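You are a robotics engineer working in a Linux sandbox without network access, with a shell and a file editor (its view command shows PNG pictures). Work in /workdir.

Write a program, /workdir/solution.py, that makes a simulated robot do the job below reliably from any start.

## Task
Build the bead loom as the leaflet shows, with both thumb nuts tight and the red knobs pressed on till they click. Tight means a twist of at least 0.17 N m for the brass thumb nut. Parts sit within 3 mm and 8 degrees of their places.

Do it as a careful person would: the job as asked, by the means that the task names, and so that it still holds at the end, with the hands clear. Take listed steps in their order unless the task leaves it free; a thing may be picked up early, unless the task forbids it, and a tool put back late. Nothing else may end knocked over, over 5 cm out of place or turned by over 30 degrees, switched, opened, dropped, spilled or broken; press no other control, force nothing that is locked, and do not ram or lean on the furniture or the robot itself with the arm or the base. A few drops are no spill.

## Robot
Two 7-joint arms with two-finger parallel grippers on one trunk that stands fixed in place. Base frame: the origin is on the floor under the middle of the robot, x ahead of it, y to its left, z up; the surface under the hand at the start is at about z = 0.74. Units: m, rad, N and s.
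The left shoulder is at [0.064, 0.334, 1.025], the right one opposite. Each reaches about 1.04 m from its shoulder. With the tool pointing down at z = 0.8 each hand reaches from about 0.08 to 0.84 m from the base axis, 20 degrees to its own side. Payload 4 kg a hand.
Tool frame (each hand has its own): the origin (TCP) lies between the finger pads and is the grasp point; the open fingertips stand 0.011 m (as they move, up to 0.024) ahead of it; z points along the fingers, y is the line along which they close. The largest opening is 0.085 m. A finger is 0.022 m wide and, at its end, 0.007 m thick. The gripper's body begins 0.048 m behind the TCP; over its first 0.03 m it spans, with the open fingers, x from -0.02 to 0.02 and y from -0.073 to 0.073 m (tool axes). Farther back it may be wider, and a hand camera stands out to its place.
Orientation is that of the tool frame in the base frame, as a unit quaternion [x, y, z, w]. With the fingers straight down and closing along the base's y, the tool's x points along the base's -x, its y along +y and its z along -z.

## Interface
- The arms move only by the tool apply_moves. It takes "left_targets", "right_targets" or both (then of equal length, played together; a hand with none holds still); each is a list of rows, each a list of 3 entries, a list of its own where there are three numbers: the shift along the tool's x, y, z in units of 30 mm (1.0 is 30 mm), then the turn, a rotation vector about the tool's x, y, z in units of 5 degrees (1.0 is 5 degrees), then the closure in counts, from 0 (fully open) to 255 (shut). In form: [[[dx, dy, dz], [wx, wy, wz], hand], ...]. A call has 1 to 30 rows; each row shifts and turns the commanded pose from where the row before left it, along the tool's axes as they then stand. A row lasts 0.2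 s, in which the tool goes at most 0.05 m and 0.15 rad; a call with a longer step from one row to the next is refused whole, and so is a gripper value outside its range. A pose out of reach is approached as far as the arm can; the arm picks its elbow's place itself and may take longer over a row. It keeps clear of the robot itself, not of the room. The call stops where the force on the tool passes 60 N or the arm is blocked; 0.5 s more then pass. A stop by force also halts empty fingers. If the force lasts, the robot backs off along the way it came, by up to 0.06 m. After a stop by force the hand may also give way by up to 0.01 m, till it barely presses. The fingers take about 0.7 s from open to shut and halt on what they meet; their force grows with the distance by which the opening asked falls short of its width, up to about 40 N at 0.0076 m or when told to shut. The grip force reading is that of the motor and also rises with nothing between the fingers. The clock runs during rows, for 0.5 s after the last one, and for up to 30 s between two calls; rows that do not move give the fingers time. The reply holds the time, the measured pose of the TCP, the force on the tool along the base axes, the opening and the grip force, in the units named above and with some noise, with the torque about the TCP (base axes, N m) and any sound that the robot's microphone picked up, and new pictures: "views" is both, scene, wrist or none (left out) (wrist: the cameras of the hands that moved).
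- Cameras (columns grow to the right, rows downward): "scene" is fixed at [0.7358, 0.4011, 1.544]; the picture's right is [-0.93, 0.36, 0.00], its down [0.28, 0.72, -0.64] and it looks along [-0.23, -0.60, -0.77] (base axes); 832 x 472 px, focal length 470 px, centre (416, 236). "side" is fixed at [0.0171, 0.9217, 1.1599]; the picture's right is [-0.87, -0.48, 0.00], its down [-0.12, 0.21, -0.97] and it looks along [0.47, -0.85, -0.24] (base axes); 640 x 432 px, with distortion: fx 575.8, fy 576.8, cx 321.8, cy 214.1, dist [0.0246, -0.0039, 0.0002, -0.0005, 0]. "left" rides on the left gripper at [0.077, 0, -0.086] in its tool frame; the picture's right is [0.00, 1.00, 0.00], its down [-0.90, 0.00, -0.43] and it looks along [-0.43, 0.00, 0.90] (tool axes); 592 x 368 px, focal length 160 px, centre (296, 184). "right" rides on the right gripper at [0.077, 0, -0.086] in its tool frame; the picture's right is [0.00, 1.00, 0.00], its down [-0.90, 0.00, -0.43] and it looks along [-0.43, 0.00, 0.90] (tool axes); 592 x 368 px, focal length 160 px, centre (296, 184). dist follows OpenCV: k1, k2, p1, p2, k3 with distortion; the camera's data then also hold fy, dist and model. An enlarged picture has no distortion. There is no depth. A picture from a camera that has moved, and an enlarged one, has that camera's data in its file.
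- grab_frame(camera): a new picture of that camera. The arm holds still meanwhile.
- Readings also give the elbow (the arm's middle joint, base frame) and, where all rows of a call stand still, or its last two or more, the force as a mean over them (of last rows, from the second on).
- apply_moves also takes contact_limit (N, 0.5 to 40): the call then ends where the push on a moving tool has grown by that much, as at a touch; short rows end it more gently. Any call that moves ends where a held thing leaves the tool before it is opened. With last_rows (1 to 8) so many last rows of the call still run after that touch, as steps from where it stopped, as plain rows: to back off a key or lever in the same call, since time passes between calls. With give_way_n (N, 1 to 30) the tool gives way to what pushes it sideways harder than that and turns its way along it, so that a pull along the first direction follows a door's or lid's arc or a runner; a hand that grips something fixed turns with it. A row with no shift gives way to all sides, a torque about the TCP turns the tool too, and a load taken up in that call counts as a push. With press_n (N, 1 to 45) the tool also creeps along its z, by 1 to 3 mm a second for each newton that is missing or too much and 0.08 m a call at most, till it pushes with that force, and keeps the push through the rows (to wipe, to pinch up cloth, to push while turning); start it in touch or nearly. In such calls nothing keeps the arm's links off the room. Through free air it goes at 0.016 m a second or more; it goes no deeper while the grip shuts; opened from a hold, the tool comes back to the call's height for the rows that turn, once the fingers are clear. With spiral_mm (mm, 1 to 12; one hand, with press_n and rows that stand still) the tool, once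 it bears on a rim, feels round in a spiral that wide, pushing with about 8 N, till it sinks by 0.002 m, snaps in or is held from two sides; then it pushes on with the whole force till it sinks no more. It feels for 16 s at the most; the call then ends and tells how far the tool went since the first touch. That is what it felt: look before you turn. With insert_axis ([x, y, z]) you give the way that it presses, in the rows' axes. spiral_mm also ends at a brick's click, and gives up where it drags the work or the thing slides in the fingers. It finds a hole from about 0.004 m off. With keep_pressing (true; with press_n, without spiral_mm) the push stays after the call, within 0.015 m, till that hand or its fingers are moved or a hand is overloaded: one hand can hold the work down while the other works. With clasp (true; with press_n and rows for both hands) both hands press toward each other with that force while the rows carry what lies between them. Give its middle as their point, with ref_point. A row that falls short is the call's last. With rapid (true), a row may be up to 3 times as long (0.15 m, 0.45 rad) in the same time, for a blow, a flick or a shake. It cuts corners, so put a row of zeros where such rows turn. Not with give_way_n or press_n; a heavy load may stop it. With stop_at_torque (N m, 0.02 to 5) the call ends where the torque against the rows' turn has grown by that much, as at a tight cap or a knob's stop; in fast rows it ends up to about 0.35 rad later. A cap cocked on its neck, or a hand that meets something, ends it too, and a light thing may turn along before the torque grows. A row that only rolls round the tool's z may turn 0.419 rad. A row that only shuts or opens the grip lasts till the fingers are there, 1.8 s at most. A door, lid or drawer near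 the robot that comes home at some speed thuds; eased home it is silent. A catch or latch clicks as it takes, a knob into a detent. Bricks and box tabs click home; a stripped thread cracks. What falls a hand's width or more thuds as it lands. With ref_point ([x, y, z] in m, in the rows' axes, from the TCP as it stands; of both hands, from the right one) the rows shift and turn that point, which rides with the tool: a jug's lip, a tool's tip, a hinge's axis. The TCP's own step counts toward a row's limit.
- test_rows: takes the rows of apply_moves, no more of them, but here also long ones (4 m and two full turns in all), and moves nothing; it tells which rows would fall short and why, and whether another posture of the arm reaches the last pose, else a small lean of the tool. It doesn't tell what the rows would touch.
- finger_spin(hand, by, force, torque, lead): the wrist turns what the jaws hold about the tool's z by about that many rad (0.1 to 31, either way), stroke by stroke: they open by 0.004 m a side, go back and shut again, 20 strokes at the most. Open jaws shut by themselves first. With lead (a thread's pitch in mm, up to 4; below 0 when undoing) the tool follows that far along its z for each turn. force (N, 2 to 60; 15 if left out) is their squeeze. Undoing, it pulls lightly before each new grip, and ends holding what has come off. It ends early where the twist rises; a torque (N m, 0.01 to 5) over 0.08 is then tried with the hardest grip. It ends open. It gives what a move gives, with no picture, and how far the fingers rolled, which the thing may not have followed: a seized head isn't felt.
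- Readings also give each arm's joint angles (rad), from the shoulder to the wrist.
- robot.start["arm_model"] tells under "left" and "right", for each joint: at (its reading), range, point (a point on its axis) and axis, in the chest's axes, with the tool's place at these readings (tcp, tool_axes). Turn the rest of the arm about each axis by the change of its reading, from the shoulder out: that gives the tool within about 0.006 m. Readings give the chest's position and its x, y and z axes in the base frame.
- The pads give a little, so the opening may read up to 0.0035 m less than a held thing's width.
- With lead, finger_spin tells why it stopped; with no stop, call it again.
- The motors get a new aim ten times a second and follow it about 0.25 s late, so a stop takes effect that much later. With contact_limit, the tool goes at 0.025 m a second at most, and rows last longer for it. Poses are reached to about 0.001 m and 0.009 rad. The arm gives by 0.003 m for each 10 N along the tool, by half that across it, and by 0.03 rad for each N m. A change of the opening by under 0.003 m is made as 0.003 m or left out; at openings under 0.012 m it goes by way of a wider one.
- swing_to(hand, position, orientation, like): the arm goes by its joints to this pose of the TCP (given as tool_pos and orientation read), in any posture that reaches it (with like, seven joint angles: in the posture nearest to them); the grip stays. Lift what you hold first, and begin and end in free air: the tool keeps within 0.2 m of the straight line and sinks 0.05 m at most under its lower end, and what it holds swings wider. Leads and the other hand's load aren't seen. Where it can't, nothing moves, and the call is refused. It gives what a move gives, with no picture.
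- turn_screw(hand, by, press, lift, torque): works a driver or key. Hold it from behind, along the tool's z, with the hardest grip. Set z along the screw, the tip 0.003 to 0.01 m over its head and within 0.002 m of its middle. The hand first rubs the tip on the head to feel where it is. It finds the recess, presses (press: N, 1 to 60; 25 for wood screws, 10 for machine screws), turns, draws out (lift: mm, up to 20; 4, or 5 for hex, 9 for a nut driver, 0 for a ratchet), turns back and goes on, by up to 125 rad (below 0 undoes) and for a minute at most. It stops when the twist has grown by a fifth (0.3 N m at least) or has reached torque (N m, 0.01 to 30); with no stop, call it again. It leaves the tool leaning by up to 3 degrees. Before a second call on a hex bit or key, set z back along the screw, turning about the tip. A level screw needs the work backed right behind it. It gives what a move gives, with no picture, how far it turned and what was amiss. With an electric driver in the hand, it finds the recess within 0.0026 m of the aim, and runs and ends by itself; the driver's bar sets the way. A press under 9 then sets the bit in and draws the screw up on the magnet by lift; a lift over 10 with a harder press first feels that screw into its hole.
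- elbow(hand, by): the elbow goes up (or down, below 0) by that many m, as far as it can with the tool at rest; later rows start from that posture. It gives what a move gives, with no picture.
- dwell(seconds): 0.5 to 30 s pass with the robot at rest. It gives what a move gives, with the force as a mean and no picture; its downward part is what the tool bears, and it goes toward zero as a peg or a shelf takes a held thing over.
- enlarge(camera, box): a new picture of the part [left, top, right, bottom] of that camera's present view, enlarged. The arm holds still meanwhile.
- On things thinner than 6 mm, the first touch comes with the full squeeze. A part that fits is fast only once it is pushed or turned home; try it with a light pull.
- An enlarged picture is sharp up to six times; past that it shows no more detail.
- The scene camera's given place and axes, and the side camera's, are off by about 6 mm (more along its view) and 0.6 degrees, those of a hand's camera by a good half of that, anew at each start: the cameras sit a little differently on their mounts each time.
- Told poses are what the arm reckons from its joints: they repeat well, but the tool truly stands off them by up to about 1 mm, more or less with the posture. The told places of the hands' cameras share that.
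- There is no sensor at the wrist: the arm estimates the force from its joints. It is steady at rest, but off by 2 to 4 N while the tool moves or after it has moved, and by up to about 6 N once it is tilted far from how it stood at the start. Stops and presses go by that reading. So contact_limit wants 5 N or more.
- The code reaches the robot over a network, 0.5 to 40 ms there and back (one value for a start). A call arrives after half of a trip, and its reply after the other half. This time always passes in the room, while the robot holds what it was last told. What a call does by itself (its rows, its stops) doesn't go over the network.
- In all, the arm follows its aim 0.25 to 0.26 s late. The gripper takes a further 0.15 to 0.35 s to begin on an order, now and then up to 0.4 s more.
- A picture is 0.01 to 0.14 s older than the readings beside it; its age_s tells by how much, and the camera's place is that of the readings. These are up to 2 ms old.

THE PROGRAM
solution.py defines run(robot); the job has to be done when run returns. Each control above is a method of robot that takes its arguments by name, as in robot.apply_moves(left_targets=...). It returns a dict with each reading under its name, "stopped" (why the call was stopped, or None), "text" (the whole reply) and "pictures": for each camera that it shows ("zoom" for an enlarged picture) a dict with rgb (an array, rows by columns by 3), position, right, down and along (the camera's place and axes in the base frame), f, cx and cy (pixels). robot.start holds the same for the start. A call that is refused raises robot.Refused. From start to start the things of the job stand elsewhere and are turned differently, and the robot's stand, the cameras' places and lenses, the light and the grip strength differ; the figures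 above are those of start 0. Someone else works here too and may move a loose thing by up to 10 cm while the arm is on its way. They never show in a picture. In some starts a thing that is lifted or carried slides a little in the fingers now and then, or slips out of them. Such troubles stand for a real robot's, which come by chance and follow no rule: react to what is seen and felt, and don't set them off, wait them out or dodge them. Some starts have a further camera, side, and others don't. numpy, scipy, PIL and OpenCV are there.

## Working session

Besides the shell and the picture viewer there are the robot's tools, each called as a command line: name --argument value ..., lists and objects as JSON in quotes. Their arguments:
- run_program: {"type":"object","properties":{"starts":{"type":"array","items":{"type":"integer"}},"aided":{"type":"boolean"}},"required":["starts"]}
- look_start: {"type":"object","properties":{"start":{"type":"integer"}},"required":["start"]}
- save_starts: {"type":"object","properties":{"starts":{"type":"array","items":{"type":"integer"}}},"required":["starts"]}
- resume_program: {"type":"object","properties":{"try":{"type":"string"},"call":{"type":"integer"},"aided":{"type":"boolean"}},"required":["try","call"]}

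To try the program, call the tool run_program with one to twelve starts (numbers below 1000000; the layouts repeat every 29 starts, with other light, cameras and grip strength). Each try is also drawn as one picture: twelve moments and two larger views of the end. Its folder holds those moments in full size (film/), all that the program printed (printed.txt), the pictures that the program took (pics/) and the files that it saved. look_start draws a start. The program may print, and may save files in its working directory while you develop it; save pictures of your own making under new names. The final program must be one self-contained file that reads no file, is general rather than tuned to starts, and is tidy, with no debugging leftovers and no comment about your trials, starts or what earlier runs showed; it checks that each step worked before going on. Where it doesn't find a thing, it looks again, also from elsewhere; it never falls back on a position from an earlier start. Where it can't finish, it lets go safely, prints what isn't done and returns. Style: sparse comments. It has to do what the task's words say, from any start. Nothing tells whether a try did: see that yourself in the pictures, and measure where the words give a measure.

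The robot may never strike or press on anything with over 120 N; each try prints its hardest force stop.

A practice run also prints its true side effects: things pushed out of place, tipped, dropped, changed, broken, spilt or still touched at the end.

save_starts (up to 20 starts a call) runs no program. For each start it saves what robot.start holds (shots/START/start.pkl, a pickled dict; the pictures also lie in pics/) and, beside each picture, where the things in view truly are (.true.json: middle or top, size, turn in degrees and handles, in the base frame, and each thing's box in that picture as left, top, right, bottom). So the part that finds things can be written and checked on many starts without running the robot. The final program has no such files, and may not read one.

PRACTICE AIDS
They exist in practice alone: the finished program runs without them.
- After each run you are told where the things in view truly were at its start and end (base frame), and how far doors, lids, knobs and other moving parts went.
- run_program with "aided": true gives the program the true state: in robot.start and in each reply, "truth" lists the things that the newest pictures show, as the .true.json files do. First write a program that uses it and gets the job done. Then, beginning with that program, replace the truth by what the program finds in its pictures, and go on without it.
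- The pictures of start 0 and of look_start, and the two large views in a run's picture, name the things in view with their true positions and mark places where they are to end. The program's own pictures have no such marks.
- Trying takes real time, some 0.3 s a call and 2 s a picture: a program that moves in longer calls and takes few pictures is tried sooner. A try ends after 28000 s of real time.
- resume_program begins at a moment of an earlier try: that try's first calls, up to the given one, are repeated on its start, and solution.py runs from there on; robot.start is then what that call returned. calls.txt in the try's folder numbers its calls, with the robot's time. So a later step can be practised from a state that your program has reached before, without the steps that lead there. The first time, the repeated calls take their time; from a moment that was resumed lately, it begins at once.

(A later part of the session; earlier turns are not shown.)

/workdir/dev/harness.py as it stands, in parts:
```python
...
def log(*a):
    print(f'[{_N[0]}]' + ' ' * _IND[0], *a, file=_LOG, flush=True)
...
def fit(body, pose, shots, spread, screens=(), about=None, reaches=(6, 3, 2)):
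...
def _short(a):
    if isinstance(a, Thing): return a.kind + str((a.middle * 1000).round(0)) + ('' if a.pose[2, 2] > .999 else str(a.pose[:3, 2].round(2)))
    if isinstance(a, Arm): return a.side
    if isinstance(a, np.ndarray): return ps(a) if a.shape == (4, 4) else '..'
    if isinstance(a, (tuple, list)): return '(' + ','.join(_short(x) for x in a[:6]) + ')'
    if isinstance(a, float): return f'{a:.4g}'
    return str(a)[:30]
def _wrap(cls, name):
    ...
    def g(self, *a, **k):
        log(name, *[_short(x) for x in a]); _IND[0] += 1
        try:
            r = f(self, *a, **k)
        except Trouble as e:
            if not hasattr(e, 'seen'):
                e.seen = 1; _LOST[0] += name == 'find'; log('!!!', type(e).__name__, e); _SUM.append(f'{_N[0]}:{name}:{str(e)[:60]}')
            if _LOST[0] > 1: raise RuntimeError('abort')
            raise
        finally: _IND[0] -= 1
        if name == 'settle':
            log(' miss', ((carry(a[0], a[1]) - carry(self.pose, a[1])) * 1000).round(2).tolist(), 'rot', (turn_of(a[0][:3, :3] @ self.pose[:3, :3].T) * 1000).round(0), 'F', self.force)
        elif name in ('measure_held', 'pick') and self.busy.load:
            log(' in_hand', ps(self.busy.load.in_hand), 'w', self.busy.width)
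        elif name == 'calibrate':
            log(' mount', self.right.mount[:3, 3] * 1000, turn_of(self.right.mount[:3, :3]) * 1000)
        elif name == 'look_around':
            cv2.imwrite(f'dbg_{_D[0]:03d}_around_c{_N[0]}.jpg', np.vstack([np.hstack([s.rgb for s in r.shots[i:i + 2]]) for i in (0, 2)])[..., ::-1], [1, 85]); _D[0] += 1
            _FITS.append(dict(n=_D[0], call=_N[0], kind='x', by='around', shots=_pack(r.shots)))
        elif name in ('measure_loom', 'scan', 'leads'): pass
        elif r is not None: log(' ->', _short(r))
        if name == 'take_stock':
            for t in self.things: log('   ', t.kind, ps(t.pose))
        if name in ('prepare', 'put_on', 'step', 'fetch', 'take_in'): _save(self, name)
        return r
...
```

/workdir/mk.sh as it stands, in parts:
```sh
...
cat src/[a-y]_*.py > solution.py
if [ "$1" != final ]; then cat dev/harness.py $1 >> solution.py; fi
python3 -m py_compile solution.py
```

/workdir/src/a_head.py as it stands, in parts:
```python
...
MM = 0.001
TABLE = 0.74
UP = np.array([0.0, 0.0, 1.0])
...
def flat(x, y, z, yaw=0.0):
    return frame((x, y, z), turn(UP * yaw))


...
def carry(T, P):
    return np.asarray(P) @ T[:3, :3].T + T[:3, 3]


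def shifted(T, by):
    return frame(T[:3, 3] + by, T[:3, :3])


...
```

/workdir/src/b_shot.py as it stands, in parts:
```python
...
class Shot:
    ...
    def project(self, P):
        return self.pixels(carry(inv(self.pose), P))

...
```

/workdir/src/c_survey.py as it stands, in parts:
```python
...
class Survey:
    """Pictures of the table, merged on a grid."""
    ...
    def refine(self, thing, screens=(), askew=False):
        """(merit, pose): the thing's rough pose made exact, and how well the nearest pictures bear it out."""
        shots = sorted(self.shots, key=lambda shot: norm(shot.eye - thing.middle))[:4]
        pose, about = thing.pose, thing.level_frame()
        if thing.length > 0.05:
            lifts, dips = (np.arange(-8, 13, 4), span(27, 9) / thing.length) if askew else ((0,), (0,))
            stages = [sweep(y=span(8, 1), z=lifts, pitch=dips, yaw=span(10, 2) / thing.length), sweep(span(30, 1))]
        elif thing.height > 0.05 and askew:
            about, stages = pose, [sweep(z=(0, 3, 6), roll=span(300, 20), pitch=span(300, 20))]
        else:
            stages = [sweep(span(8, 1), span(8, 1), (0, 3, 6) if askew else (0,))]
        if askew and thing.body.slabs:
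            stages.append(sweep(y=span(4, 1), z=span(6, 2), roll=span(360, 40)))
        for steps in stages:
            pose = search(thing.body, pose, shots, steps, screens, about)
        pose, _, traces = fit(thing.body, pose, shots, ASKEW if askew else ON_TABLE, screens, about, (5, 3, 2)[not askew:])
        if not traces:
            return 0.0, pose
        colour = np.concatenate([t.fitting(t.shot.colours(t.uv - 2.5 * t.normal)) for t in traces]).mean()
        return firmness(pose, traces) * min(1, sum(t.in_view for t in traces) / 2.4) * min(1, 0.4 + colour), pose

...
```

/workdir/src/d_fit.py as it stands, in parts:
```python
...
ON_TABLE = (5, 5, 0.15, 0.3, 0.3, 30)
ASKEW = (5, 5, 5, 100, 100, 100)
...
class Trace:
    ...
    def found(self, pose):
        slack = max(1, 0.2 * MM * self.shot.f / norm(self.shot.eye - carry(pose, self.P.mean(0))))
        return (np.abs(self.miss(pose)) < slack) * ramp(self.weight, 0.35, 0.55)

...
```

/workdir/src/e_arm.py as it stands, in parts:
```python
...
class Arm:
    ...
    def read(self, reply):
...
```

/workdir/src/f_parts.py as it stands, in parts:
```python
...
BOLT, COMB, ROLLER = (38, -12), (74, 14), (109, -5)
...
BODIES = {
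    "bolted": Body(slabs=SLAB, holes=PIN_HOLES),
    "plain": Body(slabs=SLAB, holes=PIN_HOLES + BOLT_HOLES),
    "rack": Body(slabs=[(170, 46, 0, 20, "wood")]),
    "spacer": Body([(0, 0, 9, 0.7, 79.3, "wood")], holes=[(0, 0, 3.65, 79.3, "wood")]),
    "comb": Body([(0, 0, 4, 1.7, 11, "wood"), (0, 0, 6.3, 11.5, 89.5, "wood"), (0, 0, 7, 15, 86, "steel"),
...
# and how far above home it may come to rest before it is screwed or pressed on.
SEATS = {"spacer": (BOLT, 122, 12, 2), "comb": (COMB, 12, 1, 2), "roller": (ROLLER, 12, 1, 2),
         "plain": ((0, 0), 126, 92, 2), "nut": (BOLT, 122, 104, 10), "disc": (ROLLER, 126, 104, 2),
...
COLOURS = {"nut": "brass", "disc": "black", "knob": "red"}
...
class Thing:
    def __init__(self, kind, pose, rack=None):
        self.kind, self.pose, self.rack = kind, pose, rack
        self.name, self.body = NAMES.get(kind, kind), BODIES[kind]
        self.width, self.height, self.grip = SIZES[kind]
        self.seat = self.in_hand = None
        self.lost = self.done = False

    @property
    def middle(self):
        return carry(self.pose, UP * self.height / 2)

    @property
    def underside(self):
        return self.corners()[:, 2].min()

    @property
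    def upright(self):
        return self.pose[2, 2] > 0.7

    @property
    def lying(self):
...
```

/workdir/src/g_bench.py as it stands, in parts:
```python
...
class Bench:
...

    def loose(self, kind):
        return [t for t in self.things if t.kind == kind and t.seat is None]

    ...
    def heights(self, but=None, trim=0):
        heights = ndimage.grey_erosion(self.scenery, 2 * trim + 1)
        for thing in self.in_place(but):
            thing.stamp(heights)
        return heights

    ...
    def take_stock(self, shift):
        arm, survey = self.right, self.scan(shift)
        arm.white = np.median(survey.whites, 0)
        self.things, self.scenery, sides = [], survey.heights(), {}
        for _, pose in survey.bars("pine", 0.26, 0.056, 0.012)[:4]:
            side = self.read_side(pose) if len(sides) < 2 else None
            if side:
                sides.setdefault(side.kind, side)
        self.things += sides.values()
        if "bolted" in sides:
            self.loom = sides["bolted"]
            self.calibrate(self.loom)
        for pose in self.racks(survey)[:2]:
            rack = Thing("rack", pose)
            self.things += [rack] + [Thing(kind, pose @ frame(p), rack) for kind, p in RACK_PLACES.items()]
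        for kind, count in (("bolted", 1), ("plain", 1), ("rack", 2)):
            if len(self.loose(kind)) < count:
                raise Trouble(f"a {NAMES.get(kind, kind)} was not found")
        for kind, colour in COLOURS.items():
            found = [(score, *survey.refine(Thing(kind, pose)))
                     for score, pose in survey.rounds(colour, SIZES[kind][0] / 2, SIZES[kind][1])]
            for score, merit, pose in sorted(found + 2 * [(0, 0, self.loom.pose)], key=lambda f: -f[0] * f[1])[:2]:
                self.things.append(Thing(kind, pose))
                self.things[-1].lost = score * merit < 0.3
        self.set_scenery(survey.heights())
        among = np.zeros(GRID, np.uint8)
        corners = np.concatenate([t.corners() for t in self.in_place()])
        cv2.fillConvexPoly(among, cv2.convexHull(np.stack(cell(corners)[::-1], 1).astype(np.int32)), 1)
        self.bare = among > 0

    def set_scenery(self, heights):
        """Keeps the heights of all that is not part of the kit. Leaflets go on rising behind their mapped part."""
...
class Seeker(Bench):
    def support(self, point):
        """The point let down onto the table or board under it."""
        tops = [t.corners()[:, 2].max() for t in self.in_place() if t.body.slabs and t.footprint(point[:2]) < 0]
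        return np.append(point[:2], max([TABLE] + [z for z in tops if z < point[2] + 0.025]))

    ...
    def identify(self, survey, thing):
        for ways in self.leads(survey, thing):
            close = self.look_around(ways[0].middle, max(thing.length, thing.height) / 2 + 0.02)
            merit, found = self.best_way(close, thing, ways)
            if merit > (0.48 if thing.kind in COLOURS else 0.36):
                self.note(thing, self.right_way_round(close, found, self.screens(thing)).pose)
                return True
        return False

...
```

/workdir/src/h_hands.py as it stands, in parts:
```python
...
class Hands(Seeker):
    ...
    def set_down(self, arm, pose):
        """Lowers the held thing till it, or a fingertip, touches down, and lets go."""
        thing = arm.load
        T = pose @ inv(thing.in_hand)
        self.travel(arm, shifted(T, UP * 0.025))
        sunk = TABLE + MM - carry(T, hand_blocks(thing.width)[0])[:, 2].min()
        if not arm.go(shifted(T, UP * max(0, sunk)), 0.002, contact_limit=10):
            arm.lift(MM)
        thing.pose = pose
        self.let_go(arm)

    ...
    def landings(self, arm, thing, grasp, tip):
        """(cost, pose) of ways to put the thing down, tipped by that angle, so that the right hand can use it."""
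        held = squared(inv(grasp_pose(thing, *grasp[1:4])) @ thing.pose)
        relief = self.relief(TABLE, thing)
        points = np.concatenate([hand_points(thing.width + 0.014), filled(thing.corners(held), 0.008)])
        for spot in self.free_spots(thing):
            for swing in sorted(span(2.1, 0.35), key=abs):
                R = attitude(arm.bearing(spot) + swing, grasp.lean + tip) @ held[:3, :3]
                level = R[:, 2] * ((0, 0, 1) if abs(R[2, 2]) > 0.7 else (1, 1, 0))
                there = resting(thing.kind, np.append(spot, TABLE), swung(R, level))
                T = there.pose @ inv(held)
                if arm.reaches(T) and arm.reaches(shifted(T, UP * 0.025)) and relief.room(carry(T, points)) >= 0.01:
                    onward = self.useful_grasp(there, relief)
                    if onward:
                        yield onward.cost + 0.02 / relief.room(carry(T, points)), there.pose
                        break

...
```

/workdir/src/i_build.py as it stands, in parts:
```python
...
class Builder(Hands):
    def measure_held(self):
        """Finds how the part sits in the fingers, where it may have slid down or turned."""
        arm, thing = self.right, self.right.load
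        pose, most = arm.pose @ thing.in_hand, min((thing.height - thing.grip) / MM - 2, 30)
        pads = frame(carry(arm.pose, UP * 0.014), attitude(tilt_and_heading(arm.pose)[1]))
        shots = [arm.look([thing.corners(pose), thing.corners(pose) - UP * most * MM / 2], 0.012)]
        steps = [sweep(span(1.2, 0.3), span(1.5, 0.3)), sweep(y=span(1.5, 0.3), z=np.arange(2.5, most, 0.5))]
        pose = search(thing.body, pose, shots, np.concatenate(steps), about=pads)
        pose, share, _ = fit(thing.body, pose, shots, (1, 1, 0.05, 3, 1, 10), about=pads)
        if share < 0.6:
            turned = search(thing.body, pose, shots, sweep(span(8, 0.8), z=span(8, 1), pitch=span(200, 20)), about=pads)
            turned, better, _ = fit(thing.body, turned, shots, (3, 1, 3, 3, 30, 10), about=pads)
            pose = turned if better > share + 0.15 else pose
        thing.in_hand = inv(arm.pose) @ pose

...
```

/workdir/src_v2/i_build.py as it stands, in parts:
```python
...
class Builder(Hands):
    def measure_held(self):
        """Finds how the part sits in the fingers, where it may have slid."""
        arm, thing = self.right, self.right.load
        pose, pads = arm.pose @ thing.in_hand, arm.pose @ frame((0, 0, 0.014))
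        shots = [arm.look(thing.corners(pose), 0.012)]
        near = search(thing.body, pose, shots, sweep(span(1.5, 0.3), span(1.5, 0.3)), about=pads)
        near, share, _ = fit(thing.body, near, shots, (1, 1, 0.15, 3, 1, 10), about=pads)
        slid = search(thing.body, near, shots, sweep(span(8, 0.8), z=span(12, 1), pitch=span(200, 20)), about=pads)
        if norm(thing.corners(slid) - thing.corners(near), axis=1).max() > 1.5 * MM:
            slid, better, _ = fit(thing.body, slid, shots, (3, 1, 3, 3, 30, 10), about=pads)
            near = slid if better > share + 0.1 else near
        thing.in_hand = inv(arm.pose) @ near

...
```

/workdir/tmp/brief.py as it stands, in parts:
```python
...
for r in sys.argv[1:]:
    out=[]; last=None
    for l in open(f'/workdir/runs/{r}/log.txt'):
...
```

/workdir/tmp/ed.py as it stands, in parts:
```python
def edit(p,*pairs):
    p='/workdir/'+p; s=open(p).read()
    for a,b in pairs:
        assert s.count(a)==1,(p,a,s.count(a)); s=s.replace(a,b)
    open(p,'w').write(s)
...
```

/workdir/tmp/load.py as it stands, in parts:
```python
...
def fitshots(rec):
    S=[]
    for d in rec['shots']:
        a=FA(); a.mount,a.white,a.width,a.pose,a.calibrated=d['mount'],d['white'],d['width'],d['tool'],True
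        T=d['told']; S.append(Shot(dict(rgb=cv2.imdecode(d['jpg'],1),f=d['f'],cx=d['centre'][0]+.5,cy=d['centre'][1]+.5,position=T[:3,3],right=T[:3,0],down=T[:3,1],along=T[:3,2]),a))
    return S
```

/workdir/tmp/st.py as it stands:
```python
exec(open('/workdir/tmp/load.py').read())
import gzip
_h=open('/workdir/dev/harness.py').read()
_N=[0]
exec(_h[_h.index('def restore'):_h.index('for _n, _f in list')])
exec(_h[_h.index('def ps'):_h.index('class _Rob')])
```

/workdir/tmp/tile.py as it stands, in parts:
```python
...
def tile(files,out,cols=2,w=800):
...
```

View /workdir/runs/029_start28/film.png

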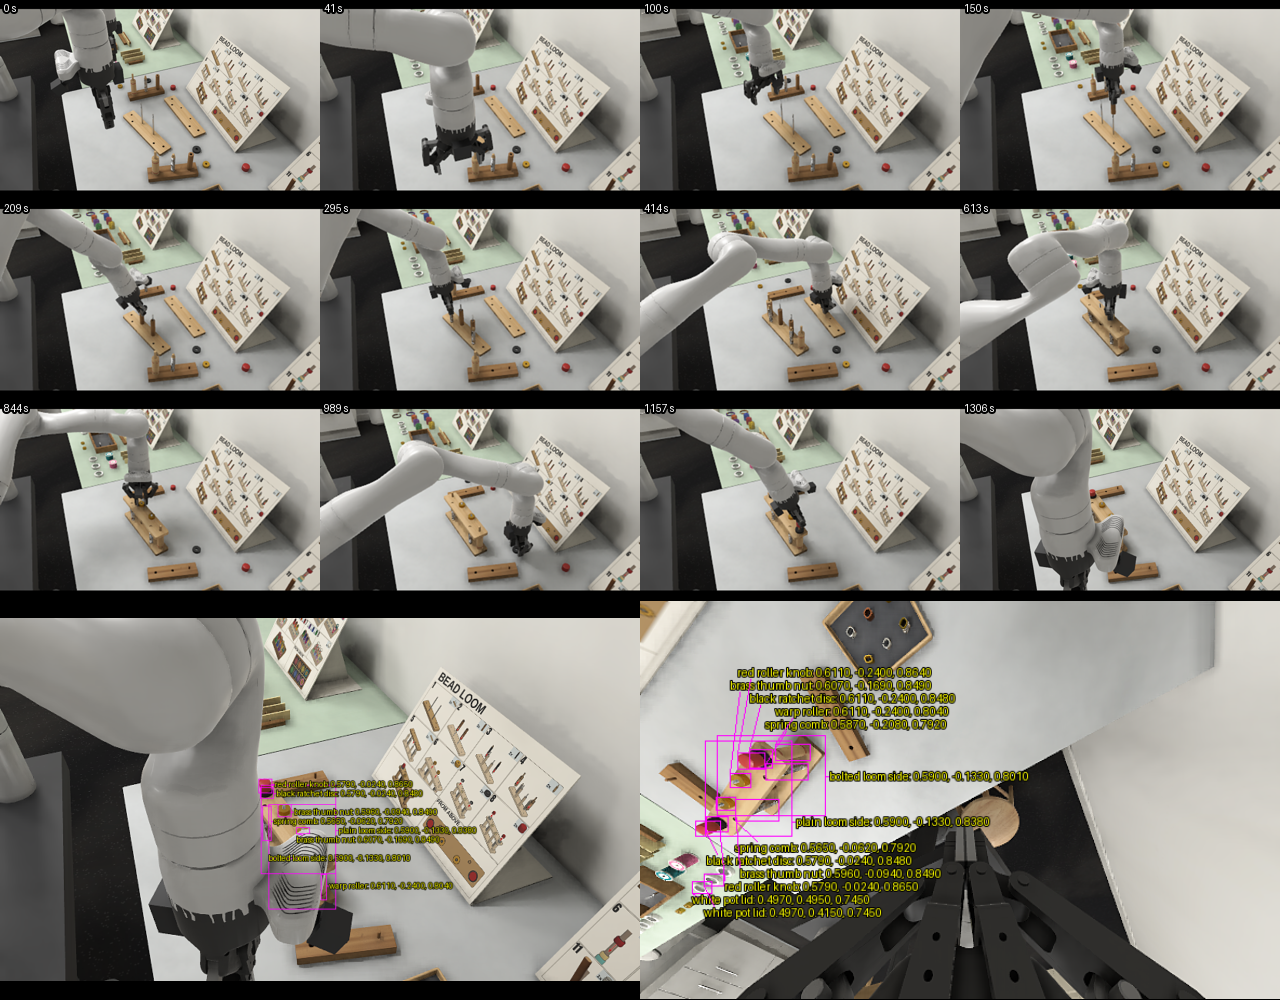

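```bash
cd /workdir && ls runs/029_start28/dbg*around*; grep -A1 "best_way" runs/029_start28/log.txt | grep -E "^\[[0-9]+\] +-> \(0\.[4-9]" | cut -c1-100; grep -A3 "measure_held" runs/029_start28/log.txt | grep " fit " | awk '{print $1,$3,$6}' | tr '\n' ';'; grep -A1 "try_twist" runs/029_start28/log.txt | grep -e '->'; cat > tmp/around.py <<'E'
exec(open('tmp/st.py').read())
def overlay(S,body,pose,sc,size=150):
    p,sh,T=fit(body,pose,S,(.01,)*6,sc,reaches=(2,)); ims=[]
    for t in T:
        im=cv2.resize(t.shot.rgb.astype(np.uint8),None,fx=3,fy=3,interpolation=cv2.INTER_CUBIC); U=t.shot.project(carry(p,t.P))
        for u,f in zip(U,t.found(p)): cv2.circle(im,tuple(int(v) for v in (u+.5)*3),1,(0,255,0) if f>.5 else (255,0,255),-1)
        ims.append(cv2.getRectSubPix(im,(3*size,3*size),tuple(map(float,U.mean(0)*3))))
    return ims
if sys.argv[0].endswith('around.py'):
    F=[f for f in pickle.load(open('runs/029_start28/fits.pkl','rb')) if f['by']=='around']
    S=fitshots(next(f for f in F if f['call']==471)); m,p=Survey(S,S[0].arm.white).refine(Thing('nut',flat(.586,.181,.74))); print(m,[s.f for s in S])
    tile(overlay(S,BODIES['nut'],p,[],110),'tmp/a.jpg',4,330)
E
python3 tmp/around.py
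```

```text
runs/029_start28/dbg_048_around_c270.jpg
runs/029_start28/dbg_049_around_c278.jpg
runs/029_start28/dbg_078_around_c463.jpg
runs/029_start28/dbg_079_around_c471.jpg
runs/029_start28/dbg_105_around_c629.jpg
runs/029_start28/dbg_106_around_c637.jpg
runs/029_start28/dbg_119_around_c739.jpg
runs/029_start28/dbg_120_around_c747.jpg
[270]         -> (0.9308,plain[ 749. -117.  747.])
[278]        -> (0.8909,plain[ 749. -117.  747.])
[463]     -> (0.6562,nut[586. 181. 746.])
[471]    -> (0.5023,nut[586. 181. 746.])
[629]         -> (0.7721,disc[718. 185. 745.])
[629]         -> (0.4231,disc[499. 333. 756.][-0.53  0.85  0.  ])
[637]        -> (0.6018,disc[718. 185. 746.][-0.06  0.04  1.  ])
[739]         -> (0.7628,knob[810.  79. 750.])
[747]        -> (0.6662,knob[810.  79. 750.])
[69] spacer 0.83;[76] spacer 0.86;[104] spacer 0.98;[111] spacer 0.99;[135] comb 0.65;[141] comb 0.64;[169] comb 0.62;[175] comb 0.63;[199] roller 0.84;[205] roller 0.76;[229] roller 0.82;[235] roller 0.69;[290] plain 0.84;[296] plain 0.83;[322] nut 0.56;[322] nut 1.00;[329] nut 0.96;[483] nut 0.70;[490] nut 0.83;[606] disc 0.46;[606] disc 0.95;[612] disc 0.97;[667] disc 0.88;[673] disc 0.72;[700] knob 0.67;[706] knob 0.66;[776] knob 0.56;[776] knob 0.95;[782] knob 0.93;[426]     -> 0.115
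[435]     -> 0.305
[585]     -> 0.33
0.45004551939149107 [959.5, 959.5, 960.4, 958.8]
```

View /workdir/tmp/a.jpg

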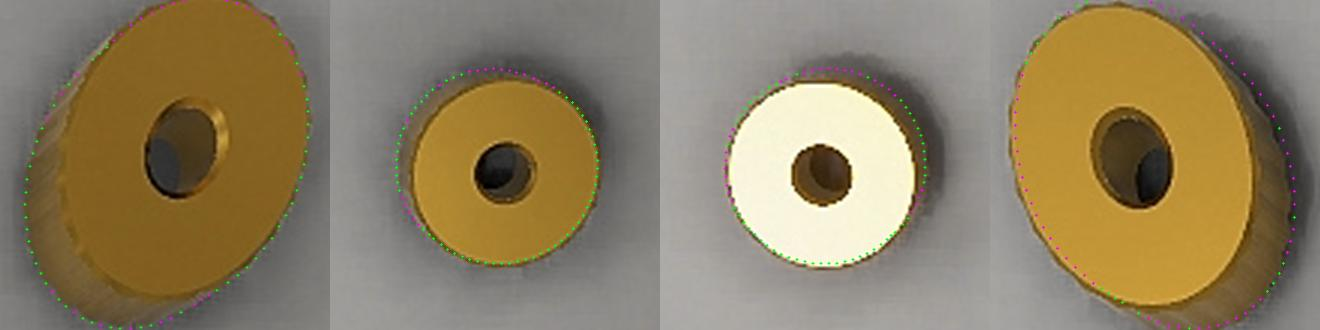

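```bash
cd /workdir && python3 - <<'E'
exec(open('/workdir/tmp/ed.py').read())
edit('src/g_bench.py',
('''    def loose(self, kind):''','''    @property
    def level(self):
        """The table's height as the right arm reckons it."""
        return self.loom.pose[2, 3]

    def loose(self, kind):'''),
('''        self.set_scenery(survey.heights())
''','''        for thing in set(self.things) - {self.loom}:
            thing.pose = shifted(thing.pose, UP * (self.level - TABLE))
        self.set_scenery(survey.heights())
'''),
('self.things.append(Thing(kind, pose))','self.things.append(Thing(kind, flat(*pose[:2, 3], TABLE)))'),
('max([TABLE] + [z for z in tops','max([self.level] + [z for z in tops'),
('max(thing.length, thing.height) / 2 + 0.02)','max(0.11, thing.length / 2 + 0.02))'),
('(0.48 if thing.kind in COLOURS else 0.36)','(0.45 if thing.kind in COLOURS else 0.36)'))
edit('src/c_survey.py',('''        pose, _, traces = fit(thing.body, pose, shots, ASKEW if askew else ON_TABLE, screens, about, (5, 3, 2)[not askew:])
''','''        spread, reaches = (ASKEW, (5, 3, 2)) if askew else ((5, 5, 0.5, 0.3, 0.3, 30), (3, 2))
        pose, _, traces = fit(thing.body, pose, shots, spread, screens, about, reaches)
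'''))
edit('src/h_hands.py',('np.append(spot, TABLE)','np.append(spot, self.level)'),('sunk = TABLE + MM','sunk = self.level + MM'))
edit('src/i_build.py',('(1, 1, 0.05, 3, 1, 10)','(1, 1, 0.15, 3, 1, 10)'))
edit('src/f_parts.py',('"spacer": (BOLT, 122, 12, 2), "comb": (COMB, 12, 1, 2), "roller": (ROLLER, 12, 1, 2)','"spacer": (BOLT, 122, 12, 4), "comb": (COMB, 12, 1, 4), "roller": (ROLLER, 12, 1, 4)'))
edit('dev/harness.py',("np.hstack([s.rgb for s in r.shots[i:i + 2]])","np.hstack([s.rgb.astype(np.uint8) for s in r.shots[i:i + 2]])"),
("    if isinstance(a, Arm): return a.side","    if isinstance(a, Arm): return a.side\n    if isinstance(a, Survey) or (isinstance(a, list) and a and not isinstance(a[0], float)): return ''"),
("        log(name, *[_short(x) for x in a]); _IND","        name == 'best_way' or log(name, *[_short(x) for x in a]); _IND"))
E
sed -i "s/elif t.startswith('seg').*/elif t.startswith('->') and prev.startswith('try_twist'): out.append('tw'+t[3:])/; s/^        t=m\[2\]/        prev,t=t,m[2]/; s/out=\[\]; last=None/out=[]; last=None; t=''/" tmp/brief.py; python3 tmp/brief.py 029_start28 | grep -o "tw[0-9.]*"; python3 tmp/ident.py 2 7 | cut -c1-100; python3 tmp/plan.py 029_start28; ./mk.sh
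```

```text
tw0.115
tw0.305
tw0.33
2 knob true [0.793, -0.472, 0.75] 180 err [-0.  0.  1.] tilt 180 0.67 0.35 0.15 0.15 7 4 s
2 spacer true [0.497, 0.034, 0.749] 90 err [0. 1. 2.] tilt 90 0.74 0.74 0.73 0.30 11 6 s
2 comb true [0.532, 0.068, 0.762] 94 err [-0.  0. -0.] tilt 90 0.51 0.31 0.28 0.28 8 13 s
2 roller true [0.482, -0.041, 0.812] 0 err [ 0. -0.  0.] tilt 0 0.83 0.35 0.34 0.09 8 20 s
2 disc true [0.737, 0.07, 0.744] 0 err [1. 0. 1.] tilt 0 0.79 0.38 0.36 0.35 10 6 s
2 nut true [0.464, -0.191, 0.745] 0 err [1. 0. 1.] tilt 0 0.72 0.00 0.00 3 1 s
2 knob true [0.667, -0.017, 0.75] 0 err [-0.  1. -2.] tilt 0 0.85 0.06 0.00 3 1 s
7 knob true [0.408, 0.07, 0.753] 90 err [-1.  0.  1.] tilt 90 0.80 0.00 0.00 3 1 s
7 spacer true [0.703, -0.322, 0.749] 90 err [-0.  1.  0.] tilt 90 0.76 0.75 0.74 0.21 11 6 s
7 comb true [0.533, -0.303, 0.759] 90 err [-2. -3.  3.] tilt 90 0.56 0.34 0.30 0.27 8 12 s
7 roller true [0.572, -0.375, 0.812] 0 err [1. 0. 0.] tilt 0 0.84 0.36 0.29 0.29 8 25 s
7 disc true [0.434, -0.035, 0.77] 0 err [ 22. -24. -26.] tilt 0 0.86 0.17 0.14 0.11 10 5 s
7 nut true [0.422, -0.435, 0.745] 0 err [ 25. -39.   0.] tilt 0 0.83 0.08 0.07 3 1 s
7 knob true [0.674, -0.44, 0.75] 0 err [-17.  -2.  -0.] tilt 0 0.81 0.00 0.00 3 1 s
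029_start28 r:spa c4.6 l0.38 DRAG l:dis c2.2 l-0.00 ->(0.55,0.14) r:kno c4.6 l0.38 l:kno c3.7 l0.30 ->(0.65,0.00) 25 s
```

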